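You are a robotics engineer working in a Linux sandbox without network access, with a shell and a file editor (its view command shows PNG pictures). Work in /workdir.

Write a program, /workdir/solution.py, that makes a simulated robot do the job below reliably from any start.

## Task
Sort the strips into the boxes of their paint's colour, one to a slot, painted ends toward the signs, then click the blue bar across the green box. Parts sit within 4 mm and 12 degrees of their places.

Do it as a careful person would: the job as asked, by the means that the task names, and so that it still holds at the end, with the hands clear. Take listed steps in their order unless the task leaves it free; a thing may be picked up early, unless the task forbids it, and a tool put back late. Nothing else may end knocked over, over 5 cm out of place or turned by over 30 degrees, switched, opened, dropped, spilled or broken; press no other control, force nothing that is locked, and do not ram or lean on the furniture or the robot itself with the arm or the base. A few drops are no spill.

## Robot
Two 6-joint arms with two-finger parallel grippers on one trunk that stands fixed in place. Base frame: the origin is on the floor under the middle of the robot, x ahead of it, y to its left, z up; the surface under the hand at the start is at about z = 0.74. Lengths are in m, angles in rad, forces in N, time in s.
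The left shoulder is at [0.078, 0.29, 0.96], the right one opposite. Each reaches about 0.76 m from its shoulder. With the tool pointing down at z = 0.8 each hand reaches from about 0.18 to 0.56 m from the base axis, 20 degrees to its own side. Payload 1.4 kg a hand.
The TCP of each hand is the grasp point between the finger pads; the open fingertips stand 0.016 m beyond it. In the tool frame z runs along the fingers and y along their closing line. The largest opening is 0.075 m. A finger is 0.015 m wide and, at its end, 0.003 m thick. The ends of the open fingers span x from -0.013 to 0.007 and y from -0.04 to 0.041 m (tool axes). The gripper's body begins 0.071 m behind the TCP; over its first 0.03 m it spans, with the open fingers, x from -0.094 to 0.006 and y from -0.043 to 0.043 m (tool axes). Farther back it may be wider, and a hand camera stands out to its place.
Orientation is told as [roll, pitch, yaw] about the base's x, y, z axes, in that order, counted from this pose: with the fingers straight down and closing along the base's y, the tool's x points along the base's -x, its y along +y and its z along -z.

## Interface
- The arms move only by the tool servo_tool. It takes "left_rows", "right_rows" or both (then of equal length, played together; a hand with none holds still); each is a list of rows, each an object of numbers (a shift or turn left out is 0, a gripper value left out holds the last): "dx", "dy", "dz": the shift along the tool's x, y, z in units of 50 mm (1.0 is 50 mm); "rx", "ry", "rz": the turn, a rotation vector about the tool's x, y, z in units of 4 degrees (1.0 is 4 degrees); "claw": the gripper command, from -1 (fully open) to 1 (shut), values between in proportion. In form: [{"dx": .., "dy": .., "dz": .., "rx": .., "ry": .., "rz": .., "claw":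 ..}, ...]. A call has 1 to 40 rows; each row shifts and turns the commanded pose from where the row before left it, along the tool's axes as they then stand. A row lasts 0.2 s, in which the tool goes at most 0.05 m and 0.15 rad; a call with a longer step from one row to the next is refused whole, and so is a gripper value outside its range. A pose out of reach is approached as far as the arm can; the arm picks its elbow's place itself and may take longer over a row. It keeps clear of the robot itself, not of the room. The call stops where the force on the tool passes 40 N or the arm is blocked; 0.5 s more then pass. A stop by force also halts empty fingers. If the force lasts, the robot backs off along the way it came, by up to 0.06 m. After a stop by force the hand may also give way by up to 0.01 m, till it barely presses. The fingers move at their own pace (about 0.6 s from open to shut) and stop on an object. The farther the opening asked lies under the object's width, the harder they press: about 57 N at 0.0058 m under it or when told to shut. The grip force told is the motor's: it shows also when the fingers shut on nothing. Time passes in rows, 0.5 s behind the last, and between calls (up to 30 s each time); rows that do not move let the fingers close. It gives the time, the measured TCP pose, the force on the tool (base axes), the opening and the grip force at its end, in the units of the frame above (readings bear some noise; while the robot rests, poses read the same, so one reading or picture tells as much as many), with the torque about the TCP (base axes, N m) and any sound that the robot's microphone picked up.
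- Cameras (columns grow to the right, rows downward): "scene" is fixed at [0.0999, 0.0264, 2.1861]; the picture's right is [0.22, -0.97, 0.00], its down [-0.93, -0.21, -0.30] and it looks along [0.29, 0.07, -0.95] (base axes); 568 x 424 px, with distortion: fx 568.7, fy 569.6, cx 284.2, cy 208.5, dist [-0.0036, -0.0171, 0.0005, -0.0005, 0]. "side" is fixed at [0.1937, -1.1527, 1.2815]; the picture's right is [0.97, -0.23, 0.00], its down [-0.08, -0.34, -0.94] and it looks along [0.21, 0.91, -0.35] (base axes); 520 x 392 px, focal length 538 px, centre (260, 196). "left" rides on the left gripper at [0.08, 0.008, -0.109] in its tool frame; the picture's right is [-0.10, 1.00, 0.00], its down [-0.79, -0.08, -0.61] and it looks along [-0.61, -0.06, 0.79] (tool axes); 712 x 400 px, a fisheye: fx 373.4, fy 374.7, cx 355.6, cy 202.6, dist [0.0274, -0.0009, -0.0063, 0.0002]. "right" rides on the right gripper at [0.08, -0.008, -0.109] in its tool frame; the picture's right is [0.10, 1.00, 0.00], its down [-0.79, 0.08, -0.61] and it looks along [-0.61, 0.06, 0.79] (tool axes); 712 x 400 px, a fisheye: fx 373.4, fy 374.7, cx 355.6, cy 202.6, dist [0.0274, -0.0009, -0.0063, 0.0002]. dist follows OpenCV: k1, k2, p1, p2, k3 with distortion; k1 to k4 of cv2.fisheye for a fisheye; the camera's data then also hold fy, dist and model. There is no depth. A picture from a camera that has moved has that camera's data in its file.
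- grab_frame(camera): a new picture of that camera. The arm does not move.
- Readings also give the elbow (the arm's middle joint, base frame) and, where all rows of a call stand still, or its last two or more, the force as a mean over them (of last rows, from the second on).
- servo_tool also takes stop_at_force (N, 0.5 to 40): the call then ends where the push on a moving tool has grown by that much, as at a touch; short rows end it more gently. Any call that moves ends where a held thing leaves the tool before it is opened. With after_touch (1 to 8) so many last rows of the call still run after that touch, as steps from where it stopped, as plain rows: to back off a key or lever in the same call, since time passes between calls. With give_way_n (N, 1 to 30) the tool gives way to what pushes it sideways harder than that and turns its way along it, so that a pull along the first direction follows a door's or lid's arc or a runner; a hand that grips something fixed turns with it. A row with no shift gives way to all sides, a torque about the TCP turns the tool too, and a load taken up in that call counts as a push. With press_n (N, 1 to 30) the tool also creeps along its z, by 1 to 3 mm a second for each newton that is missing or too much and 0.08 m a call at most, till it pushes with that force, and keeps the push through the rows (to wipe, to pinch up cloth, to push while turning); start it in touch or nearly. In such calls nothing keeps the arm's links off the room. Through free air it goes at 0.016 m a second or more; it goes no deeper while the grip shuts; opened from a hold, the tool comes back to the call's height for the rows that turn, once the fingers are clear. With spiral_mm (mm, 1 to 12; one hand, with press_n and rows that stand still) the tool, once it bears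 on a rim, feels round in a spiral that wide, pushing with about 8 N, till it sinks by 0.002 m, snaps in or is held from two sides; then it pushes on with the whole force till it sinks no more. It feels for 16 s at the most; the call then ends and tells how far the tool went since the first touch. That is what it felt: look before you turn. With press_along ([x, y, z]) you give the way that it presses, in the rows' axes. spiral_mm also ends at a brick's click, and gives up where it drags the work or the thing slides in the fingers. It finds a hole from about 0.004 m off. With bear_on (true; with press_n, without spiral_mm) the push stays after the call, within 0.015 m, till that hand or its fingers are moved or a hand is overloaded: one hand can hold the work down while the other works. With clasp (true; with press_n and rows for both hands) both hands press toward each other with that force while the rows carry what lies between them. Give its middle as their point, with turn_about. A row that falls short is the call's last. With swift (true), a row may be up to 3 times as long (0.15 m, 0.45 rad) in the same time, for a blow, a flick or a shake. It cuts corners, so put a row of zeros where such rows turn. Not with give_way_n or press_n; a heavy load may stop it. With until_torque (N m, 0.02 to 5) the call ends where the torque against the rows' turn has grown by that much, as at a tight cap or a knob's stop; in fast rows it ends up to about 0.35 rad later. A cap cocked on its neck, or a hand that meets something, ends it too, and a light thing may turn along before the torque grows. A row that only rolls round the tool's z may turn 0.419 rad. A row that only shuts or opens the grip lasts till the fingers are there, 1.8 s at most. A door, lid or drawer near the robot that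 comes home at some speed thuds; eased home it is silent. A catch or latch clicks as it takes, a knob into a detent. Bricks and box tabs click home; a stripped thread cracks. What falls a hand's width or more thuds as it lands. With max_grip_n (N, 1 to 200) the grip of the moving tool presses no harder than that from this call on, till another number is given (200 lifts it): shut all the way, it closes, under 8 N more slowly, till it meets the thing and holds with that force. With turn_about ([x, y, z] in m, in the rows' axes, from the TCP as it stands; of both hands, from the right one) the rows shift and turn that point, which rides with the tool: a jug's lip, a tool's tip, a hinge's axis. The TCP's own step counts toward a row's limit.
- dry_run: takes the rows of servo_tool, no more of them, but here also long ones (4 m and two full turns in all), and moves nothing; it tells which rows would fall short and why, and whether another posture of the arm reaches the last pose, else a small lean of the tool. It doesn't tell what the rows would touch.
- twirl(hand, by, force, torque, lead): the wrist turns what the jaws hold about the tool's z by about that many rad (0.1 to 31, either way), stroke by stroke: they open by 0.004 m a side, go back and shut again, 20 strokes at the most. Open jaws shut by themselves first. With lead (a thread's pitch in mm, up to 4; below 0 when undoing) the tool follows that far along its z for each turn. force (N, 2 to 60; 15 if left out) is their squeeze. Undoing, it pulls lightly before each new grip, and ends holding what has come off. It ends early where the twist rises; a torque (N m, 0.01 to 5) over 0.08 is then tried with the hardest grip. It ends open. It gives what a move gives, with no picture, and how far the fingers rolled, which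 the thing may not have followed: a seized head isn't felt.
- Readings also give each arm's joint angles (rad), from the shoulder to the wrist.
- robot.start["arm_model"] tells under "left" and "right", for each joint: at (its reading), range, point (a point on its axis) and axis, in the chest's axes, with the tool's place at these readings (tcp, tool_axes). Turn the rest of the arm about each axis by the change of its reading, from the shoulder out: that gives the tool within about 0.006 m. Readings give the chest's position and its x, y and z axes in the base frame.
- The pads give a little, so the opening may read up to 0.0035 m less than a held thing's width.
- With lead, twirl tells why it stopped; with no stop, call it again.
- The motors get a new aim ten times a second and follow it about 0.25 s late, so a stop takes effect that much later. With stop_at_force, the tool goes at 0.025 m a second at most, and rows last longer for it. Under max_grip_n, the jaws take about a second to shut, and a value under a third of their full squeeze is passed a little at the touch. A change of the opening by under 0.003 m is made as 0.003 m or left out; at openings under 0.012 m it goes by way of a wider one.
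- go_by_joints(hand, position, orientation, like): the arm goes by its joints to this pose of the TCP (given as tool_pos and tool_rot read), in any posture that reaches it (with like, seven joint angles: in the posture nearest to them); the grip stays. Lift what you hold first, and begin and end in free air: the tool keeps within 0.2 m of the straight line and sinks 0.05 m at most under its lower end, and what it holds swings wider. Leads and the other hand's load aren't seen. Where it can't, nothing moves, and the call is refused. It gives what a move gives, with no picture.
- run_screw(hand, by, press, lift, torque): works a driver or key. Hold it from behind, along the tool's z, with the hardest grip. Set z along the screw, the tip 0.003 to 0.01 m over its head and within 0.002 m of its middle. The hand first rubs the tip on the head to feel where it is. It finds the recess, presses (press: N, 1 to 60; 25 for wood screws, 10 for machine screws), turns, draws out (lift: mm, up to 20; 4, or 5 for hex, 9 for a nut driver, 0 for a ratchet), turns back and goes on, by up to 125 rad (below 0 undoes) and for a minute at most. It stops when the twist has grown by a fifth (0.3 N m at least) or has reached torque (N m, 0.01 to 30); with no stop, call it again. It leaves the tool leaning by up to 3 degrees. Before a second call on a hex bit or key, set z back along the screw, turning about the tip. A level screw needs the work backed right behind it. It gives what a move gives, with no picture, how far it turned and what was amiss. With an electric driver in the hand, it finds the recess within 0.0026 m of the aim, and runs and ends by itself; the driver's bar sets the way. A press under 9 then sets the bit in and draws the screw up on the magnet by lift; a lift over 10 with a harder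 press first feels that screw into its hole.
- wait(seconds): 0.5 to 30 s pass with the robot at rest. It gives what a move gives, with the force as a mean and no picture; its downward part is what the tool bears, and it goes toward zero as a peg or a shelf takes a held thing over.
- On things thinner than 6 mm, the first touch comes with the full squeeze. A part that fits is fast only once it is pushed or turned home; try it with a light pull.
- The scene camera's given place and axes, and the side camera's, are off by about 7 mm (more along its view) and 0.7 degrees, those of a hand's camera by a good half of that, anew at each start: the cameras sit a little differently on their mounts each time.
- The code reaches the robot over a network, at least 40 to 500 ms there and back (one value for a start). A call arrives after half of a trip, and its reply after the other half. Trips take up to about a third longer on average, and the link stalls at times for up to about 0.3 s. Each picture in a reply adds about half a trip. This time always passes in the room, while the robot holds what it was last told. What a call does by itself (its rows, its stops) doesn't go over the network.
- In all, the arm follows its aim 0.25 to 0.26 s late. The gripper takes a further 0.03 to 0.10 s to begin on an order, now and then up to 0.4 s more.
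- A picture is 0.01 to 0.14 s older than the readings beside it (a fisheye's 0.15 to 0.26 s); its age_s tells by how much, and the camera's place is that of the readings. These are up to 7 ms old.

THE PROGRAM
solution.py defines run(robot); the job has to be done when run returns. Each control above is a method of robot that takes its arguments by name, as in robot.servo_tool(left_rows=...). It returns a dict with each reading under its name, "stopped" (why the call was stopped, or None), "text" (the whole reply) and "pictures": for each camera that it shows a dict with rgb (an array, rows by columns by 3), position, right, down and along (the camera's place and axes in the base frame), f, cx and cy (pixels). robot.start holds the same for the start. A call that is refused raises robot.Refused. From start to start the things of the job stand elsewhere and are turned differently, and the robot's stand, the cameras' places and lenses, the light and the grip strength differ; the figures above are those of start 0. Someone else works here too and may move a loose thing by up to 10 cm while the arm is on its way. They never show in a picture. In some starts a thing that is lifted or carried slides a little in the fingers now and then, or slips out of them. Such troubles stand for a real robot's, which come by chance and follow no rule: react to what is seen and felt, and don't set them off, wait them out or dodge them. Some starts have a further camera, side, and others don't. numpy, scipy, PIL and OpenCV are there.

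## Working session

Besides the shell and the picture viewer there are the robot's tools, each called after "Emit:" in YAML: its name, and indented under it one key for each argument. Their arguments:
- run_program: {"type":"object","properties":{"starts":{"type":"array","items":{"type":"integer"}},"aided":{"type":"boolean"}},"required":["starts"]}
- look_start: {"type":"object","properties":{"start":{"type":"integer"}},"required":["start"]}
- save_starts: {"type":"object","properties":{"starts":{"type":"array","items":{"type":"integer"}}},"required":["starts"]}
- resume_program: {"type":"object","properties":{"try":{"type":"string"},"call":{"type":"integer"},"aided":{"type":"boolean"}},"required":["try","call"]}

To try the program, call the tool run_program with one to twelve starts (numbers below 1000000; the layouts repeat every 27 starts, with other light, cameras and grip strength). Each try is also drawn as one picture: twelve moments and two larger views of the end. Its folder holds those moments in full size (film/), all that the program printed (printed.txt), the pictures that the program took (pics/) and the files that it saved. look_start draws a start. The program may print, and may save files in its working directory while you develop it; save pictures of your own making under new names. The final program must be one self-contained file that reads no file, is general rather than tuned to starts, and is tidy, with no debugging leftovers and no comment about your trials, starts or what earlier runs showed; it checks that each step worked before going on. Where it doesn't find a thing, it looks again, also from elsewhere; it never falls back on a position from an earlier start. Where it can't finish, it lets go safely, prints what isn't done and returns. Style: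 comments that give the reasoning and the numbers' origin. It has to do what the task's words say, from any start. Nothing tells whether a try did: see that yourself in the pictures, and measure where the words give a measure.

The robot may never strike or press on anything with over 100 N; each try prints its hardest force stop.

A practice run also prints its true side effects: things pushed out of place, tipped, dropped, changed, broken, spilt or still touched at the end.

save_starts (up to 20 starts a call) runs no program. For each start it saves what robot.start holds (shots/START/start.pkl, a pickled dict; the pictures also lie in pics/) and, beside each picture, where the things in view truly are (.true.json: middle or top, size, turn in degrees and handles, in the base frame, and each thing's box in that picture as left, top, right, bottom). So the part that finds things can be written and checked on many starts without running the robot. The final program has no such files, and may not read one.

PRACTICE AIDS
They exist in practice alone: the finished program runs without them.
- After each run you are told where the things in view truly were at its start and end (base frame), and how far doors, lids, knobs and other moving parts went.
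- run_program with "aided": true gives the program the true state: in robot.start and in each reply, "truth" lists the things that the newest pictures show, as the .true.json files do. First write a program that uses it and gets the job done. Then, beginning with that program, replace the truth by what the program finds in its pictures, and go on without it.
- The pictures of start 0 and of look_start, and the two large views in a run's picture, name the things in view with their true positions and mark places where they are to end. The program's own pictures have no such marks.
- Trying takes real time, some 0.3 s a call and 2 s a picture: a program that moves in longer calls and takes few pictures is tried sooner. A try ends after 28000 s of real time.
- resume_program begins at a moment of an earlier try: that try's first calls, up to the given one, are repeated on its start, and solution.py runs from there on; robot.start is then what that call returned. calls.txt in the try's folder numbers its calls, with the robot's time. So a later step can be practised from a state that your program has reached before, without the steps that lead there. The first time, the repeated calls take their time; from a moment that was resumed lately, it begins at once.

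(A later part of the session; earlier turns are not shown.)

```bash
cd /workdir && cat src/g_bar.py src/h_run.py
```

```text
# ---------------------------------------------------------------------------------- the bar

BAR_OPENING = 35 * MM  # 4 mm to each side of the beam's diagonal
BAR_SEEN = 0.55  # a right fit finds about 0.8 of its edges, a wrong one 0.2
# Ways to take the bar are ranked by a cost that counts degrees of roll, with surcharges for too
# little room or reach.  The worst that is tried has about 2 mm of room between hand and sign.
GOOD_COST, WORST_COST = 60, 130


def bar_grip(back, tilt, roll=0.0):
    """The fingertips go 6 mm past the beam's middle, or until the lower one is 1 mm above the
    table."""
    lower = BAR_OPENING / 2 + 2.5 * MM
    depth = min(6 * MM, ((BAR_MIDDLE - 1) * MM - lower * abs(np.sin(roll))) / np.cos(roll))
    return hold(back, depth, tilt, roll)


def shortfall(room, ease):
    """The millimetres of room short of 14, and of reach short of 5."""
    return (14 - room / MM).clip(0), (5 - 100 * ease).clip(0)


class Bar:
    """It may stand behind the boxes, at the limit of reach; a tilted, rolled hand gets farthest."""

    def __init__(self, table):
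        self.table = table
        self.tried = None  # the poses of bar and tool in the last attempt to take or drag it
        self.failed = []  # the tool's poses in the attempts that left it where it was
        self.votes = {}  # for each way it may lie: the sum of that shape's shares in the last looks
        back, tilt, roll = np.array(list(product(
            (30, 45, 60, 70, 80, 88), (4, 12, 20, 26, 30, 33, 36, 39), range(-42, 43, 3)))).T
        self.grips = np.array(list(map(bar_grip, back * MM, tilt * DEG, roll * DEG)))
        self.hovers = np.array([withdrawn(BASE, grip, 20 * MM) for grip in self.grips])
        self.costs = abs(roll) + back / 8 + abs(tilt - 20) / 3
        # Poses of the tool with a shut fingertip on a point.  Leaning by over 45 degrees it reaches
        # farther, but the pad no longer touches, and the finger tends to slide.
        ways = np.array(list(product(range(-30, 31, 15), range(8, 66, 3), range(-105, 106, 15))))
        self.pokes = np.array([turn(yaw=aside) @ tilted(lean) @ turn(yaw=spin) @ shift(*-TIP)
                               for aside, lean, spin in ways * DEG])
        self.slippery = ways[:, 1] > 45

    @property
    def tipped(self):
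        """By how many degrees the bar lies tipped over; a slip or a drag can do that."""
        return max(self.votes, key=self.votes.get)

    def install(self):
        """A bar that can't be gripped as its notches demand is first brought to a better place."""
        table = self.table
        table.find_board()
        placer, grip, roll = self.plan_laying()
        reason = "it cannot be brought within reach"
        for _ in range(30):
            try:
                if table.holder:
                    table.put_down(placer, grip)
                bar = self.find()
                if self.tried and np.linalg.norm((self.tried[0] - bar)[:2, 3]) < 12 * MM:
                    self.failed.append(self.tried[1])
                facings = [facing for facing in (bar, bar @ HALF_TURN)
                           if placer.ease(facing @ grip) > 0 and self.setbacks(facing @ grip) < 2
                           and table.hand_room(placer, facing @ grip) > 8 * MM]
                if facings:
                    self.take(placer, facings[0], grip)
                else:
                    self.bring_nearer(bar)
                if self.tipped and table.holder:
                    self.turn_up(table.holder)
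                elif facings:
                    snaps = placer.snaps
                    self.lay(placer, roll)
                    return self.click(placer, snaps)
            except Trouble as trouble:
                reason = str(trouble)
                table.back_off()
        raise Trouble(f"the bar does not get into its place ({reason})")

    # ------------------------------------------------------------------------------ seeing

    def find(self):
        """From above, for the signs hide it from a hand.  It stands on the table or on a box."""
        table, doubt = self.table, spread([5, 5, 0.1], [FIXED, FIXED, 3])
        self.votes = dict.fromkeys(BAR_HEIGHTS, 0.0)
        for view in (view for arm in table.arms for view in table.overviews(arm)):
            for on_box, height in ((False, BAR_MIDDLE), (True, BOX_FOOT + BAR_SEAT + 4)):
                bar, _ = spot(view, BAR_PATCHES, height, ANY_YAW, (0.15, 0.95, -0.7, 0.8))
                if (table.room(table.arms[0], bar[:3, 3]) < 0) == on_box:
                    bar, share = best_of(see_bar(view, raised(bar, height * MM), doubt, tipped)
                                         for tipped in BAR_HEIGHTS)
                    if share > BAR_SEEN:
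                        return bar
        raise Trouble("it is not found")

    def see_lying(self, arm, view, found, last):
        """Measure the bar near where it was last seen, and more widely round where it was found:
        the arm's readings can be 9 mm and 2 degrees off.  Behind a sign, the last look stands."""
        view.screens = [(self.table.boxes[arm], BOX_BULK + [[-2 * MM], [2 * MM]])]
        if len(bar_shape().seen(view, last)) < 50:  # a sixth of its edges
            return last
        doubt = spread([3, 5, 2], [FIXED, 0.6, 2])
        fits = {tipped: best_of([see_bar(view, last, doubt, tipped),
                                 see_bar(view, found, 2 * doubt, tipped)]) for tipped in self.votes}
        # On a standing bar the other shapes find up to 0.8 as many edges as its own; on a tipped
        # one, whose legs show faintly, 0.9 or more.
        for tipped, (_, share) in fits.items():
            self.votes[tipped] += share if tipped else 0.86 * share
        bar, share = fits[self.tipped]
        if share < BAR_SEEN:
            raise Trouble("it is not where it was")
        return bar

    def see_held(self, arm, view, doubt):
        """Correct the held bar's pose; if that fails, look farther, for it may have slid."""
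        guess = arm.tool @ arm.held
        if arm.opening < (2 * BAR_SIDE + 0.5) * MM:  # the beam lies flat against the pads
            guess = guess @ turn(roll=np.arcsin(arm.held[1, 2]) * np.sign(arm.held[1, 1]))
        for widen in (1, 4):
            bar, share = see_bar(view, guess, widen * doubt, self.tipped)
            if share > 0.6:
                arm.held = inverse(arm.tool) @ bar
                return
        raise Trouble("it has moved in the fingers")

    # ------------------------------------------------------------------------------ fetching

    def bring_nearer(self, bar):
        """Take the bar up if there is a good grip, else drag it toward a place that has one."""
        cost, arm, facing, grip = self.best_grip(bar)
        drag = None
        if cost > GOOD_COST:  # dragging has to be clearly better, unless there is no grip at all
            drag = self.best_drag(bar, cost - 10 if cost < WORST_COST else np.inf)
        if drag is not None:
            self.drag(bar, *drag)
        elif cost < WORST_COST:
            self.fetch(arm, facing, grip)
        else:
            raise Trouble("it lies out of reach")

    def setbacks(self, tools):
        """How often an attempt from a like pose has failed; another is then to get its turn."""
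        return sum(abs(tools - failed).max((-2, -1)) < 0.15 for failed in self.failed)

    def best_grip(self, bar):
        """The best way to take the bar up: its cost, the arm, the bar's pose and the grip."""
        best = (np.inf, None, None, None)
        for arm, facing in product(self.table.arms, (bar, bar @ HALF_TURN)):
            ease = arm.ease(facing @ self.grips)
            near = np.flatnonzero(ease > -0.03)
            tools = facing @ np.stack([self.grips[near], self.hovers[near]])
            room = self.table.hand_room(arm, tools).min(0)
            room += bar[2, 3] - TABLE - BAR_MIDDLE * MM  # on a box, the fingers may dip into it
            tight, far = shortfall(room, ease[near])
            costs = self.costs[near] + 8 * tight + 4 * far + 30 * self.setbacks(tools[0])
            if costs.min(initial=np.inf) < best[0]:
                best = (costs.min(), arm, facing, self.grips[near[costs.argmin()]])
        return best

    def best_drag(self, bar, limit):
        """The best drag that costs less than limit with the grip after it: the arm, the tool's
        first pose, a step of 20 mm and their number.  None if there is none.

        The bar is 24 mm high and 22 mm wide: drawn over 25 degrees off its length, it might tip.
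        """
        table, goals, best = self.table, [], None
        for end, veer in product((0, 180), range(-24, 25, 12)):
            step = (bar @ turn(yaw=(end + veer) * DEG))[:3, 0] * 20 * MM
            for count in range(2, 17, 2):
                goal = shift(*count * step) @ bar
                line = carry(goal, np.linspace(*BAR_ENDS, 9))
                if table.room(table.arms[0], line).min() < (BAR_SIDE + 4) * MM:
                    break
                goals.append((self.best_grip(goal)[0] + 2 * count + abs(veer) / 4, step, count))
        for goal_cost, step, count in sorted(goals, key=lambda goal: goal[0])[:8]:
            if goal_cost < min(limit, WORST_COST):
                cost, arm, start, count = self.best_stroke(bar, step, count)
                if goal_cost + cost < limit:
                    limit, best = goal_cost + cost, (arm, start, step, count)
        return best

    def best_stroke(self, bar, step, count):
        """The best way to draw the bar by up to so many steps: its cost, the arm, the tool's first
        pose and the number of steps.  A stroke that ends early costs more.

        A shut fingertip on its top reaches 50 mm farther than a grip, and fits between the signs.
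        """
        best = (np.inf, None, None, 0)
        for arm, along in product(self.table.arms, np.arange(-80, 81, 20) * MM):
            tools = arm.facing(bar @ shift(along, 0, BEAM * MM)) @ self.pokes
            risks = 30.0 * self.slippery
            for done in range(count + 1):
                moved = shift(*done * step) @ tools
                ease, room = arm.ease(moved), self.table.hand_room(arm, moved, 0)
                tight, far = shortfall(room, ease)
                free = (ease > -0.03) & (room > 4 * MM)
                if not free.any():
                    break
                tools, risks = tools[free], np.maximum(risks, 5 * tight + 2 * far)[free]
                costs = risks + 30 * self.setbacks(tools) + 15 * np.log(count / max(done, 1))
                if done >= 2 and costs.min() < best[0]:
                    best = (costs.min(), arm, tools[costs.argmin()], done)
        return best

    def drag(self, found, arm, start, step, count):
        """Draw the bar along the table.  It follows a finger that bears on it with 2 N or more."""
        self.tried = (found, start)
        self.table.use(arm)
        arm.travel(raised(start, 25 * MM), opening=0)
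        bar = found
        for height in (14, 5):
            bar = self.see_lying(arm, arm.look(), found, bar)
            touch = raised(shift(*(bar - found)[:3, 3]) @ start, height * MM)
            arm.move(touch, speed=0.04)
        arm.settle(touch, [TIP], 2 * MM)
        touch, bearing = raised(touch, -6 * MM), arm.bearing(3.5)
        arm.move(touch, speed=0.02, free=False, rest=0)
        arm.follow([touch], rest=3, free=False, bearing=bearing)
        for _ in range(count):
            last, touch = touch, shift(*step) @ touch
            arm.follow(between(last, touch, 7 * MM, 1), rest=1, free=False, bearing=bearing)
            if (abs(arm.miss(touch, [TIP])) > np.array([15, 15, 8]) * MM).any():
                break  # the finger is caught, or has slid off
        arm.relax()
        arm.lift()

    def fetch(self, arm, bar, grip):
        """Take the bar up and see how it is held: nearer the shoulder, with no sign in the way,
        but no nearer than 0.35 m, where it would meet the robot's body."""
        self.take(arm, bar, grip)
        back = np.clip(np.linalg.norm(arm.from_shoulder(arm.tool)) - 0.35, 0, 0.13)
        arm.travel(arm.cleared(shift(*arm.facing(arm.tool)[:3, 0] * -back) @ arm.tool))
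        self.see_held(arm, arm.look(), spread([4, 2, 2], [4, 2, 2]))

    def take(self, arm, found, grip):
        """Take the bar from the table.  A rolled hand holds the beam by two opposite edges, which
        lie so low that the lower finger has to feel for the table."""
        def see(view, last):
            return self.see_lying(arm, view, found, last)

        self.tried = (found, found @ grip)
        bar, _ = self.table.reach_for(arm, found, raised(grip, 3 * MM), see, BAR_OPENING, 20 * MM)
        if abs(grip[2, 1]) > np.sin(15 * DEG):
            arm.press(5, way=(bar @ grip - withdrawn(bar, grip, 1))[:3, 3])
            bar = see(arm.look(), bar)
        # Not quite shut at first: if the upper finger misses its edge, the lower one only nudges
        # the bar by 4 mm.  On the beam the fingers read 1 mm under its width, or more.
        width = 2 * (BEAM if self.tipped % 180 else BAR_SIDE) * MM
        arm.grip(width - 3.5 * MM, rest=4)
        if arm.opening < width - 2 * MM:
            arm.grip(BAR_OPENING)
            raise Trouble("the fingers have missed it")
        arm.held = inverse(arm.tool) @ bar
        arm.held[1, 3] = 0  # the fingers centre it
        arm.grip(0)
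        arm.lift()
        arm.rise()
        self.tried, self.failed = None, []

    def turn_up(self, arm):
        """Give a tipped bar a quarter turn; after three at most it stands.

        The hand can't lie flat on the table, so it sets the bar on an edge, turned by 65 degrees:
        by its cross-section, it balances there at 55 or less, with its middle 12 to 19 mm high.
        The wrist swings away from the robot's body, and nears the boxes as the hand draws back.
        """
        middle = shift(z=(BAR_HEIGHTS[self.tipped] - BAR_MIDDLE) * MM)
        rolled = inverse(arm.held @ middle @ turn(65 * DEG * arm.side))
        above, drawn_back = raised(rolled, 15 * MM), withdrawn(BASE, rolled, 25 * MM)
        place = self.table.free_place([(arm, above), (arm, drawn_back)], 12 * MM)
        arm.travel(raised(place @ above, 25 * MM))
        arm.move(place @ above, speed=0.02)
        arm.press(8, 28 * MM)
        arm.held = None
        arm.grip(arm.opening + 10 * MM)
        arm.move(place @ drawn_back, speed=0.02, free=False, rest=0)

    # ------------------------------------------------------------------------------ fitting

    def seat(self, arm):
        """The bar's pose in the notches, with its x pointing away from this arm's side."""
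        return self.table.boxes[arm] @ shift(z=BAR_SEAT * MM) @ turn(yaw=-arm.side * np.pi / 2)

    def plan_laying(self):
        """The arm, grip and roll with which the bar reaches its notches most nearly level.  Less
        weight goes to a grip near its middle, an upright hand and ease; a tie, to the left arm."""
        options = []
        for arm, back, tilt, roll in product(self.table.arms, (40, 55, 70), (22, 30, 36),
                                             range(-24, 25, 2)):
            grip = bar_grip(back * MM, tilt * DEG)
            tool = self.seat(arm) @ turn(roll * DEG) @ grip
            ease = min(arm.ease(tool), arm.ease(raised(tool, 20 * MM)))
            if ease > 0.03:
                cost = abs(roll) + back / 15 + tilt / 8 - 10 * min(ease, 0.3) - arm.side
                options.append((cost, arm, grip, roll * DEG))
        if not options:
            raise Trouble("the notches are out of reach")
        return min(options, key=lambda option: option[0])[1:]

    def lay(self, arm, roll):
        """Lay the bar into the green box's notches.

        Its legs straddle the box with 2 mm of play.  So the near leg goes down first, clear of its
        wall, and is brought up against it.  The notches leave as little: a bar that has landed
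        on the rim drops into them when the loosened fingers stroke it from side to side.
        """
        def at(x, height, slope=5 * DEG):
            """The tool with the bar's near end this far along and above its seat."""
            end = shift(-HALF_BAR * MM)
            return (self.seat(arm) @ shift(x * MM, 0, height * MM) @ end @ turn(roll, -slope)
                    @ inverse(end) @ inverse(arm.held))

        def look():
            """Measure bar and boxes, and say how far the near end lies above its seat."""
            view = arm.look()
            self.see_held(arm, view, spread([2, 1, 1], [2, 1, 1]))
            self.table.see_boxes(arm, view.without_blue())
            return carry(inverse(self.seat(arm)) @ arm.tool @ arm.held, BAR_ENDS[0])[2]

        arm.travel(at(0, 45), rest=0)
        arm.move(at(-3, 30), speed=0.05)
        look()
        for _ in range(3):
            arm.move(raised(arm.tool, max(0, (at(-3, 20) - arm.tool)[2, 3])), at(-3, 22),
                     speed=0.05)
            look()
            arm.move(at(-3, 19), speed=0.04)  # the leg then hangs 4 mm above the rim
            arm.settle(at(-3, 19), carry(arm.held, BAR_ENDS), np.array([1.3, 2, 3]) * MM,
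                       self.seat(arm))
            arm.move(at(-3, 0), speed=0.02, free=False)
            if look() < 5 * MM:  # a leg that stands on the wall holds it 7 mm up
                break
        arm.move(at(4.5, 1), at(4, 0, 0), speed=0.02, free=False)
        arm.relax()
        level, arm.held = at(1, 3, 0), None
        arm.grip(28 * MM)  # with 3 mm to each side, strokes of 5.5 mm move it by 2.5 mm
        across = self.seat(arm)[:3, 1] * 5.5 * MM
        arm.move(shift(*across) @ level, shift(*-across) @ level, level, speed=0.02, free=False)
        arm.grip(BAR_OPENING)
        arm.move(raised(arm.tool, 30 * MM), speed=0.05, rest=0)

    def click(self, arm, snaps):
        """Check that the bar lies in its notches, and press its middle with the shut fingertips
        until the arm has heard more than so many snaps.  It snaps at a reading of about 22 N."""
        def above(height, tilt):
            top = arm.facing(raised(self.seat(arm), (BEAM + height) * MM))
            return top @ tilted(tilt * DEG) @ shift(*-TIP)

        tilt = next((tilt for tilt in range(20, 44, 2) if arm.ease(above(0, tilt)) > 0.1), 44)
        for _ in range(3):
            if arm.snaps > snaps:
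                return
            arm.travel(above(60, tilt), opening=0, rest=4)
            view = arm.look()
            self.table.see_boxes(arm, view.without_blue())
            bar, share = see_bar(view, self.seat(arm), spread([1.5, 2, 3], [3, 1.5, 0.7]))
            off = carry(inverse(self.seat(arm)) @ bar, BAR_ENDS) - BAR_ENDS
            if share < BAR_SEEN or abs(off).max() > 4 * MM:  # on the rim it lies 7 mm too high
                raise Trouble("it does not lie in its notches")
            arm.move(above(8, tilt), speed=0.05)
            arm.settle(above(6, tilt), [TIP], 2 * MM)
            arm.press(28, 34 * MM, step=2 * MM)
            arm.relax()
            arm.move(above(30, tilt), speed=0.05, rest=0)
        if arm.snaps == snaps:
            raise Trouble("it does not snap in")


# ---------------------------------------------------------------------------------- the job

def run(robot):
    table = Table(robot)
    slots = sum(count for _, count in BOXES.values())
    try:
        table.survey()
        Strips(table).sort()
        Bar(table).install()
        print(f"Done: {len(table.placed)} strips are in their slots and the bar has clicked in.")
    except (Trouble, robot.Refused) as trouble:
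        print(f"Not done: {slots - len(table.placed)} of {slots} strips are not in their slots and "
              f"the bar has not clicked in, because {trouble}.")
    # What is still held is set down on the table, and the hands go clear.
    for _ in range(3):
        with suppress(Trouble, robot.Refused):
            table.back_off()
            if table.holder:
                table.put_down(table.holder, inverse(table.holder.held))
            table.use(None)
            return
    print("An arm could not set down its load or go clear; it stays where it is.")
```

```bash
cd /workdir && cat src/b_vision.py; cat dev/wrap.py
```

```text
# ---------------------------------------------------------------------------------- pictures

# Hue (degrees) and saturation of each material, with room for the cameras' differences.
HUES = {"yellow": (38, 68, 0.55, 1), "green": (95, 165, 0.30, 1), "red": (-20, 9, 0.55, 1),
        "brown": (2, 32, 0.22, 0.65), "blue": (214, 240, 0.2, 1)}


class View:
    """A picture, its lens and the camera's pose."""

    def __init__(self, picture, camera=None):
        self.rgb = picture["rgb"]
        self.image = cv2.GaussianBlur(self.rgb.astype(np.float32), (0, 0), 0.5)  # against grain
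        self.focal = np.array([picture["f"], picture.get("fy", picture["f"])])
        self.centre = np.array([picture["cx"], picture["cy"]])
        self.dist = np.array(picture.get("dist", [0.0] * 5))
        self.fisheye = picture.get("model") == "fisheye"
        if camera is None:
            axes = np.array([picture["right"], picture["down"], picture["along"]]).T
            camera = pose(Rotation.from_matrix(axes).as_matrix(), picture["position"])
        self.camera = camera
        self.blind = np.zeros(self.rgb.shape[:2], bool)  # where the hand itself is in the way
        self.screens = []  # the poses and blocks of other things that may be in the way

    def project(self, points):
        """Pixels of points in the camera's frame, by OpenCV's lens models."""
        flat, depth, k = points[..., :2], points[..., 2:], self.dist
        if self.fisheye:
            radius = np.linalg.norm(flat, axis=-1, keepdims=True) + 1e-12
            angle = np.arctan2(radius, depth)
            flat = flat / radius * angle * np.polyval([*k[::-1], 1], angle ** 2)
        else:
            flat = flat / np.maximum(depth, 1e-3)
            # Capped, or the polynomial would fold points far outside back into the picture.
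            square = np.minimum((flat ** 2).sum(-1, keepdims=True), 1.5)
            flat = flat * np.polyval([k[4], k[1], k[0], 1], square)
        return flat * self.focal + self.centre

    def pixels(self, frame, points):
        return self.project(carry(inverse(self.camera) @ frame, points))

    def shows(self, frame, points):
        """Which of the points lie in the picture and not behind the hand or a screen."""
        pixels = np.round(self.pixels(frame, points)).astype(int)
        limit = np.array(self.blind.shape[::-1]) - 4
        inside = ((pixels > 3) & (pixels < limit)).all(-1)
        ahead = carry(inverse(self.camera) @ frame, points)[..., 2] > 0.02
        pixels = np.clip(pixels, 0, limit)
        shown = inside & ahead & ~self.blind[pixels[..., 1], pixels[..., 0]]
        for screen, blocks in self.screens:
            shown &= ~self.hides(screen, blocks, carry(inverse(screen) @ frame, points))
        return shown

    def hides(self, frame, blocks, points):
        """Which points lie behind the blocks (pairs of corners).  Both are given in this frame."""
        points = points[..., None, :]
        sight = (inverse(frame) @ self.camera)[:3, 3] - points + 1e-9
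        low, high = (blocks[:, 0] - points) / sight, (blocks[:, 1] - points) / sight
        enter, leave = np.minimum(low, high).max(-1), np.maximum(low, high).min(-1)
        return ((enter < leave) & (leave > 0) & (enter < 1)).any(-1)

    def balanced(self):
        """The image without the colour cast that its greys show."""
        top = self.image.max(2)
        grey = (top - self.image.min(2) < 0.25 * top) & (top > 30) & (top < 200)
        cast = np.median(self.image[grey], 0) if grey.any() else np.ones(3)
        return (self.image * cast.mean() / cast).astype(np.float32)

    def colours(self):
        """Masks of the job's colours, and of thin things that are lighter than their ground."""
        hue, rich, light = cv2.split(cv2.cvtColor(self.balanced() / 255, cv2.COLOR_RGB2HSV))
        hue = (hue + 60) % 360 - 60
        masks = {name: (hue > h0) & (hue < h1) & (rich > r0) & (rich <= r1) & (light > 0.07)
                 for name, (h0, h1, r0, r1) in HUES.items()}
        masks["light"] = self.image.max(2) > 1.2 * cv2.medianBlur(self.rgb.max(2), 21) + 6
        return {name: mask.astype(np.float32) for name, mask in masks.items()}

    def only_blue(self):
        """This view with all else blacked out, so that the bar's shadow makes no edge."""
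        image, view = self.balanced(), copy(self)
        blueness = (image[..., 2] - image[..., :2].max(2)) / (image[..., 2] + 20)
        view.image = image * np.clip((blueness - 0.07) / 0.13, 0, 1)[..., None]
        return view

    def without_blue(self):
        """This view, blind to what the bar covers."""
        view = copy(self)
        view.blind = self.blind | (cv2.dilate(self.only_blue().image.max(2), np.ones((5, 5))) > 10)
        return view


def sample(image, pixels):
    """The image's values at a two-dimensional array of pixels."""
    pixels = pixels.astype(np.float32)
    return cv2.remap(image, pixels[..., 0], pixels[..., 1], cv2.INTER_LINEAR,
                     borderMode=cv2.BORDER_REPLICATE)  # or the border would show as an edge


def spot(view, patches, height, yaws, area):
    """Find a level pattern of coloured patches: its pose, good to a centimetre, and its score.

    The picture is laid onto the floor plan of the area (x from, x to, y from, y to) in 3 mm cells.
    A patch is (colour, half length, y from, y to); the 20 mm around it count against it.
    """
    cell = 3
    x, y = np.mgrid[area[0]:area[1]:cell * MM, area[2]:area[3]:cell * MM]
    ground = np.stack([x, y, np.full_like(x, TABLE + height * MM)], -1)
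    pixels, shown = view.pixels(BASE, ground), view.shows(BASE, ground)
    colours = view.colours()
    maps = [sample(colours[patch[0]], pixels) * shown for patch in patches]
    size = max(np.hypot(length, max(-y0, y1)) for _, length, y0, y1 in patches) // cell + 10
    u, v = np.mgrid[-size:size + 1, -size:size + 1] * cell
    best = (None, -np.inf)
    for yaw in yaws:
        along, aside = u * np.cos(yaw) + v * np.sin(yaw), v * np.cos(yaw) - u * np.sin(yaw)
        score = 0
        for ground_map, (_, length, y0, y1) in zip(maps, patches):
            outside = np.maximum.reduce([abs(along) - length, y0 - aside, aside - y1]) / cell
            patch, around = np.clip(0.5 - outside, 0, 1), np.clip(7 - outside, 0, 1)
            kernel = (2 * patch - around) / patch.sum() / len(patches)
            score = score + cv2.filter2D(ground_map, -1, kernel, borderType=cv2.BORDER_CONSTANT)
        peak = np.unravel_index(np.argmax(score), score.shape)
        if score[peak] > best[1]:
            best = (shift(x[peak], y[peak], TABLE) @ turn(yaw=yaw), score[peak])
    return best


# ---------------------------------------------------------------------------------- edge fitting

class Shape:
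    """Sample points along a thing's straight edges, and the blocks that can hide them."""

    def __init__(self):
        # A row holds a point, the edge's direction, the side that is lighter, and a weight.
        self.rows = np.zeros((0, 10))
        self.blocks = np.zeros((0, 2, 3))

    def edge(self, start, end, lighter=(0, 0, 0), weight=1.0, spacing=4.0):
        """Its points keep 0.8 mm off the corners, where two edges blur into each other."""
        start, way = np.array(start, float), np.subtract(end, start)
        length = np.linalg.norm(way)
        count = max(1, round(length / spacing))
        parts = 0.5 + ((np.arange(count) + 0.5) / count - 0.5) * max(0.5, 1 - 1.6 / length)
        rest = np.tile([*way / length, *lighter, weight], (count, 1))
        self.rows = np.r_[self.rows, np.c_[(start + parts[:, None] * way) * MM, rest]]

    def face(self, x0, x1, y0, y1, z, sides="xXyY", lighter=1, **style):
        """Edges of a level face, which is lit from above; lighter=-1 if it is a hole in one.

        sides names those that count: x for the one at x0, X for the one at x1, and so on.
        """
        for side, start, end, inward in (("x", (x0, y0, z), (x0, y1, z), (lighter, 0, 0)),
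                                         ("X", (x1, y0, z), (x1, y1, z), (-lighter, 0, 0)),
                                         ("y", (x0, y0, z), (x1, y0, z), (0, lighter, 0)),
                                         ("Y", (x0, y1, z), (x1, y1, z), (0, -lighter, 0))):
            if side in sides:
                self.edge(start, end, inward, **style)

    def block(self, x0, x1, y0, y1, z0, z1):
        """It is shrunk a little, so that it doesn't hide its own edges."""
        corners = np.array([[x0, y0, z0], [x1, y1, z1]]) + [[0.3], [-0.3]]
        self.blocks = np.r_[self.blocks, corners[None] * MM]

    def seen(self, view, frame):
        """The rows that the view can show with the thing at this pose."""
        rows = self.rows[view.shows(frame, self.rows[:, :3])]
        return rows[~view.hides(frame, self.blocks, rows[:, :3])]


class Crossings:
    """The picture's edge strength on short lines across each visible sample point of a shape.

    The lines go reach pixels to either side, in steps of half a pixel.
    """

    def __init__(self, view, shape, frame, reach):
        rows = shape.seen(view, frame)
        if len(rows) < 8:  # too little in view: a weightless stand-in keeps the sums defined
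            rows = shape.rows[:8] * np.r_[np.ones(9), 0]
        self.view, self.points, self.weight = view, rows[:, :3], rows[:, 9]
        self.pixels = view.pixels(frame, self.points)
        along = view.pixels(frame, self.points + 1e-4 * rows[:, 3:6]) - self.pixels
        along /= np.linalg.norm(along, axis=1, keepdims=True) + 1e-12
        self.normal = along[:, ::-1] * [-1, 1]
        lighter = np.sign(self.across(frame, self.points + 1e-4 * rows[:, 6:9]))
        steps = np.arange(-reach - 1, reach + 1.01, 0.5)
        line = self.pixels[:, None] + steps[:, None] * self.normal[:, None]
        colour = sum(sample(view.image, line + k * along[:, None]) for k in (-1.2, 0, 1.2)) / 3
        light, white = colour.max(2), colour.min(2)
        slope = np.linalg.norm(colour[:, 4:] - colour[:, :-4], axis=2) / 2
        # Bare metal counts as lighter than paint if it is clearly whiter.
        wrong_way = (((light[:, 4:] - light[:, :-4]) * lighter[:, None] < 0)
                     & ((white[:, 4:] - white[:, :-4]) * lighter[:, None] < 12))
        self.steps = steps[2:-2]
        # Taken relative to the brightness there, so that edges in shade count as much.
        self.slope = np.where(wrong_way, 0.25, 1) * slope / (light.mean(1, keepdims=True) + 30)
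        middle = self.slope[:, 1:-1]
        is_peak = (middle >= self.slope[:, :-2]) & (middle > self.slope[:, 2:])
        self.peaks = np.pad(middle * is_peak, ((0, 0), (1, 1)))

    def across(self, frame, points):
        """How far along their lines these points show, in pixels."""
        return ((self.view.pixels(frame, points) - self.pixels) * self.normal).sum(1)

    def gains(self, frame):
        """How far each point moves across its edge for a small step of the thing."""
        now = self.across(frame, self.points)
        gain = np.stack([(self.across(frame, self.points + 1e-5 * axis) - now) / 1e-5
                         for axis in np.eye(3)], 1)
        return np.c_[gain, np.cross(self.points, gain)]

    def nearest(self):
        """For each point the offset of the best edge near it, and how much to trust that."""
        nearness = np.exp(-(self.steps / self.steps[-1]) ** 2)
        k = np.argmax(np.sqrt(self.peaks) * nearness, 1).clip(1, len(self.steps) - 2)
        i = np.arange(len(k))
        # The top of the parabola through three steps.
        before, at, after = (self.slope[i, k + j] for j in (-1, 0, 1))
        fraction = np.clip((before - after) / np.minimum(before - 2 * at + after, -1e-9), -1, 1)
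        return self.steps[k] + fraction / 4, self.weight * clearness(self.peaks[i, k])

    def share(self, within=1.0):
        """The share of the points that have an edge within so many pixels."""
        offset, trust = self.nearest()
        return trust[abs(offset) < within].sum() / (self.weight.sum() + 1e-9)


def clearness(slope):
    """0 for the slope that grain gives, 1 for a plain edge."""
    return np.clip((slope - 0.015) / 0.05, 0, 1)


FIXED = 0.01  # the doubt, in mm or degrees, for what a fit is not to change


def spread(position, angle):
    """Six doubts from one or three in mm and one or three in degrees."""
    return np.r_[np.ones(3) * position * MM, np.ones(3) * angle * DEG]


def fit(view, shape, guess, doubt):
    """The thing's pose near a guess, and the share of its edges that are found there.

    doubt holds how far the guess may be off, along and about the thing's axes.  Many poses within
    it climb toward the picture's edges, ever less blurred; the best one is then refined.
    """
    reach = 30
    cut = Crossings(view, shape, guess, reach)
    gains, stiffness = cut.gains(guess), np.diag(1 / doubt ** 2)
    pull = gains @ np.linalg.inv(gains.T * cut.weight @ gains + stiffness)
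    steps = np.random.default_rng(0).normal(size=(150, 6)) * doubt
    steps[0] = 0

    def at(table):
        columns = np.round(2 * (steps @ gains.T + reach)).astype(int).clip(0, 4 * reach)
        return table[np.arange(len(gains)), columns] * cut.weight

    for blur in (3, 2, 1.2):
        smeared = gaussian_filter1d(clearness(cut.peaks), 2 * blur, axis=1, mode="constant")
        merit = np.log(5 * blur * smeared + 0.25)  # 0.25 bounds the cost of an edge not found
        uphill = np.gradient(merit, 0.5, axis=1) * blur ** 2
        for _ in range(8):
            steps = steps + 2 * at(uphill) @ pull
    best = np.argmax(at(merit).sum(1) - ((steps / doubt) ** 2).sum(1) / 2)
    return refine(view, shape, guess @ from_step(steps[best]), guess, doubt)


def refine(view, shape, frame, guess, doubt, reaches=(5, 3, 2, 2)):
    """As fit, from a pose that is a few pixels off: least squares that discount stray edges."""
    stiffness = np.diag(0.3 / doubt ** 2)  # an edge is good to about half a pixel
    for reach in reaches:
        cut = Crossings(view, shape, frame, reach)
        offset, trust = cut.nearest()
        for _ in range(3):
            miss, gains = cut.across(frame, cut.points) - offset, cut.gains(frame)
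            weighted = gains.T * trust / (1 + (4 * miss / reach) ** 2)
            strain = stiffness @ to_step(inverse(guess) @ frame)
            frame = frame @ from_step(-np.linalg.solve(weighted @ gains + stiffness,
                                                       weighted @ miss + strain))
    return frame, Crossings(view, shape, frame, 2).share()


def best_of(results):
    return max(results, key=lambda result: result[1])


def best_in_row(view, shape, result, slots=(-1, 1)):
    """Combs repeat with every slot, so a fit has to beat its neighbours."""
    return best_of([result] + [fit(view, shape, result[0] @ shift(y=count * PITCH * MM),
                                   spread(3, 1)) for count in slots])


def search(view, shape, guess, enough):
    """As fit, for a guess that is centimetres and degrees off.  Ends at a share that is enough."""
    image = cv2.GaussianBlur(view.image, (0, 0), 1.4)
    dx, dy = cv2.Sobel(image, -1, 1, 0) / 8, cv2.Sobel(image, -1, 0, 1) / 8
    edges = np.stack([np.linalg.norm(dx * np.cos(a) + dy * np.sin(a), axis=2)
                      for a in np.arange(8) * np.pi / 8]) / (image.max(2) + 30)
    edges = np.minimum(edges, 0.06)  # all plain edges count alike
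    edges -= 0.7 * edges.mean(0)  # clutter has edges in every direction
    best = (guess, 0)
    for x, y in product((0, -24, 24), (0, -24, 24)):
        found = best_of(sweep(view, shape, guess @ shift(x * MM, y * MM), edges, twist)
                        for twist in (-0.08, -0.04, 0, 0.04, 0.08))
        best = best_of([best, best_in_row(view, shape, found, (-2, -1, 1, 2))])
        if best[1] > enough:
            break
    return best


def sweep(view, shape, guess, edges, twist):
    """Turn the shape about the camera, and fit it where it meets the most edges.

    60 pixels each way are 9 degrees, half as much again as a hand's reading may be off.  edges
    holds the picture's edge strength for eight directions.
    """
    cut = Crossings(view, shape, guess, 1)
    points, normal = carry(inverse(view.camera) @ guess, cut.points[::3]), cut.normal[::3]
    way = np.round(np.arctan2(normal[:, 1], normal[:, 0]) * 8 / np.pi).astype(int) % 8
    swings = np.mgrid[-60:61:3, -60:61:3].reshape(2, -1).T / view.focal[0]
    turns = Rotation.from_rotvec(np.c_[swings, np.full(len(swings), twist)]).as_matrix()
    pixels = view.project(points @ turns.transpose(0, 2, 1)).round().astype(int)
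    pixels = pixels.clip(0, np.array(view.blind.shape[::-1]) - 1)
    best = np.argmax(edges[way, pixels[..., 1], pixels[..., 0]] @ cut.weight[::3])
    turned = view.camera @ pose(turns[best]) @ inverse(view.camera) @ guess
    return fit(view, shape, turned, spread(7, 1.5))


# ---- development wrapper
import pickle as _pk, traceback as _tb
np.set_printoptions(precision=4, suppress=True, linewidth=200)
_LOG = []
_TXT = []
def note(*a):
    _TXT.append('[%d %.0f] ' % (_Proxy.npic, _Proxy.time) + ' '.join(str(np.round(x, 2)) if isinstance(x, (np.ndarray, float, np.floating)) else str(x) for x in a))
class _Proxy:
    npic = 0; time = 0
    def __init__(s, r):
        s._r = r; s.start = r.start; s.Refused = r.Refused; _LOG.append(('start', {}, r.start))
    def __getattr__(s, n):
        f = getattr(s._r, n)
        def g(**k):
            r = f(**k); d = dict(r)
            if d.get('pictures'):
                _Proxy.npic += 1
                d['pictures'] = {c: dict(p, rgb=cv2.imencode('.png', p['rgb'])[1]) for c, p in d['pictures'].items()}
            _Proxy.time = r.get('time', _Proxy.time)
            if r.get('stopped') or 'out of reach' in r.get('text', ''): note('STOP', r.get('stopped'), [l for l in r['text'].split('\n') if 'reach' in l])
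            for key in r:
                if 'sound' in key or 'hear' in key: note('SOUND', key, r[key])
            _LOG.append((n, k, d)); return r
        return g
import sys as _sys
_FITS = []
def _who(n=2):
    f = _sys._getframe(n)
    while f.f_code.co_name in ('<genexpr>', '<listcomp>', 'best_of', 'w', 'fit', 'see_bar'): f = f.f_back
    return f.f_code.co_name
_fit, _see_bar, _refine, _lengthwise, _near_end, _spot, _search = fit, see_bar, refine, lengthwise, near_end, spot, search
_BAR_ROWS = len(bar_shape().rows)
def _keep(view, rows, guess, doubt, r, what):
    note(what, r[1], to_step(inverse(guess) @ r[0]) * 1000, r[0][:3, 3] * 1000)
    _FITS.append(dict(pic=_Proxy.npic, camera=view.camera, blind=np.packbits(view.blind), screens=view.screens, rows=rows, guess=guess, doubt=doubt, frame=r[0], share=r[1])); return r
def fit(view, shape, guess, doubt):
    r = _fit(view, shape, guess, doubt); who = _who()
    return r if len(shape.rows) == _BAR_ROWS or who in ('sweep', 'best_in_row', 'find_board') else _keep(view, len(shape.rows), guess, doubt, r, 'fit:' + who)
def see_bar(view, guess, doubt, tipped=0):
    return _keep(view, _BAR_ROWS, guess, doubt, _see_bar(view, guess, doubt, tipped), 'bar:' + _who() + (' t%d' % tipped if tipped else ''))
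def refine(view, shape, frame, guess, doubt, *a):
    r = _refine(view, shape, frame, guess, doubt, *a)
    if _sys._getframe(1).f_code.co_name == 'take_up': note('touched', r[1], to_step(inverse(guess) @ r[0]) * 1000, r[0][:3, 3] * 1000)
    return r
def lengthwise(view, strip):
    r = _lengthwise(view, strip); note('lengthwise', (inverse(strip) @ r[0])[0, 3] * 1000, r[1] is NO_TURN); return r
def near_end(*a):
    r = _near_end(*a); note('end', r * 1000); return r
def spot(view, patches, *a):
    r = _spot(view, patches, *a); note('spot', patches[0][0], r[0][:2, 3] * 1000, np.arctan2(r[0][1, 0], r[0][0, 0]) / DEG, r[1]); return r
def search(*a):
    r = _search(*a); note('search', r[1]); return r
def _trouble(s, m):
    Exception.__init__(s, m); note('TROUBLE', _who(), m)
Trouble.__init__ = _trouble
def _trace(cls, name, after=None):
    f = getattr(cls, name)
    def w(s, *a, **k):
        if after is None: note('>', name, *[x.name if isinstance(x, Arm) else x[:3, 3] * 1000 if isinstance(x, np.ndarray) and x.shape == (4, 4) else x for x in a])
        r = f(s, *a, **k)
        if after is not None: note('<', name, *after(s, r, a))
        return r
    setattr(cls, name, w)
for _c, _n in ((Strips, 'sort_one'), (Strips, 'take_up'), (Strips, 'place'), (Bar, 'drag'), (Bar, 'fetch'), (Bar, 'take'), (Bar, 'lay'), (Bar, 'turn_up'), (Bar, 'click'), (Table, 'put_down')): _trace(_c, _n)
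_trace(Arm, 'press', lambda s, r, a: (r, s.tool[:3, 3] * 1000, s.force))
_trace(Table, 'calibrate', lambda s, r, a: [x.offsets * 1000 for x in s.arms])
_trace(Table, 'free_place', lambda s, r, a: (r[:3, 3] * 1000, np.arctan2(r[1, 0], r[0, 0]) / DEG))
_trace(Strips, 'take', lambda s, r, a: (to_step(inverse(a[0].held))[:3] * 1000,))
_share = Crossings.share
def _sh(s, within=1.0):
    r = _share(s, within)
    if within == 1.5: note('seated', r)
    return r
Crossings.share = _sh
_run = run
def run(robot):
    try:
        p = _Proxy(robot); _run(p); p.grab_frame(camera='scene')
    except BaseException:
        note(_tb.format_exc()); print(_tb.format_exc()[-600:])
    finally:
        open('notes.txt', 'w').write('\n'.join(_TXT) + '\n'); _pk.dump(_LOG, open('log.pkl', 'wb')); _pk.dump(_FITS, open('fits.pkl', 'wb'))
_trace(Table, 'find_board', lambda s, r, a: ([f[0][:3, 3] * 1000 for f in s.fixtures], s.arms[0].farthest * 1000))
```

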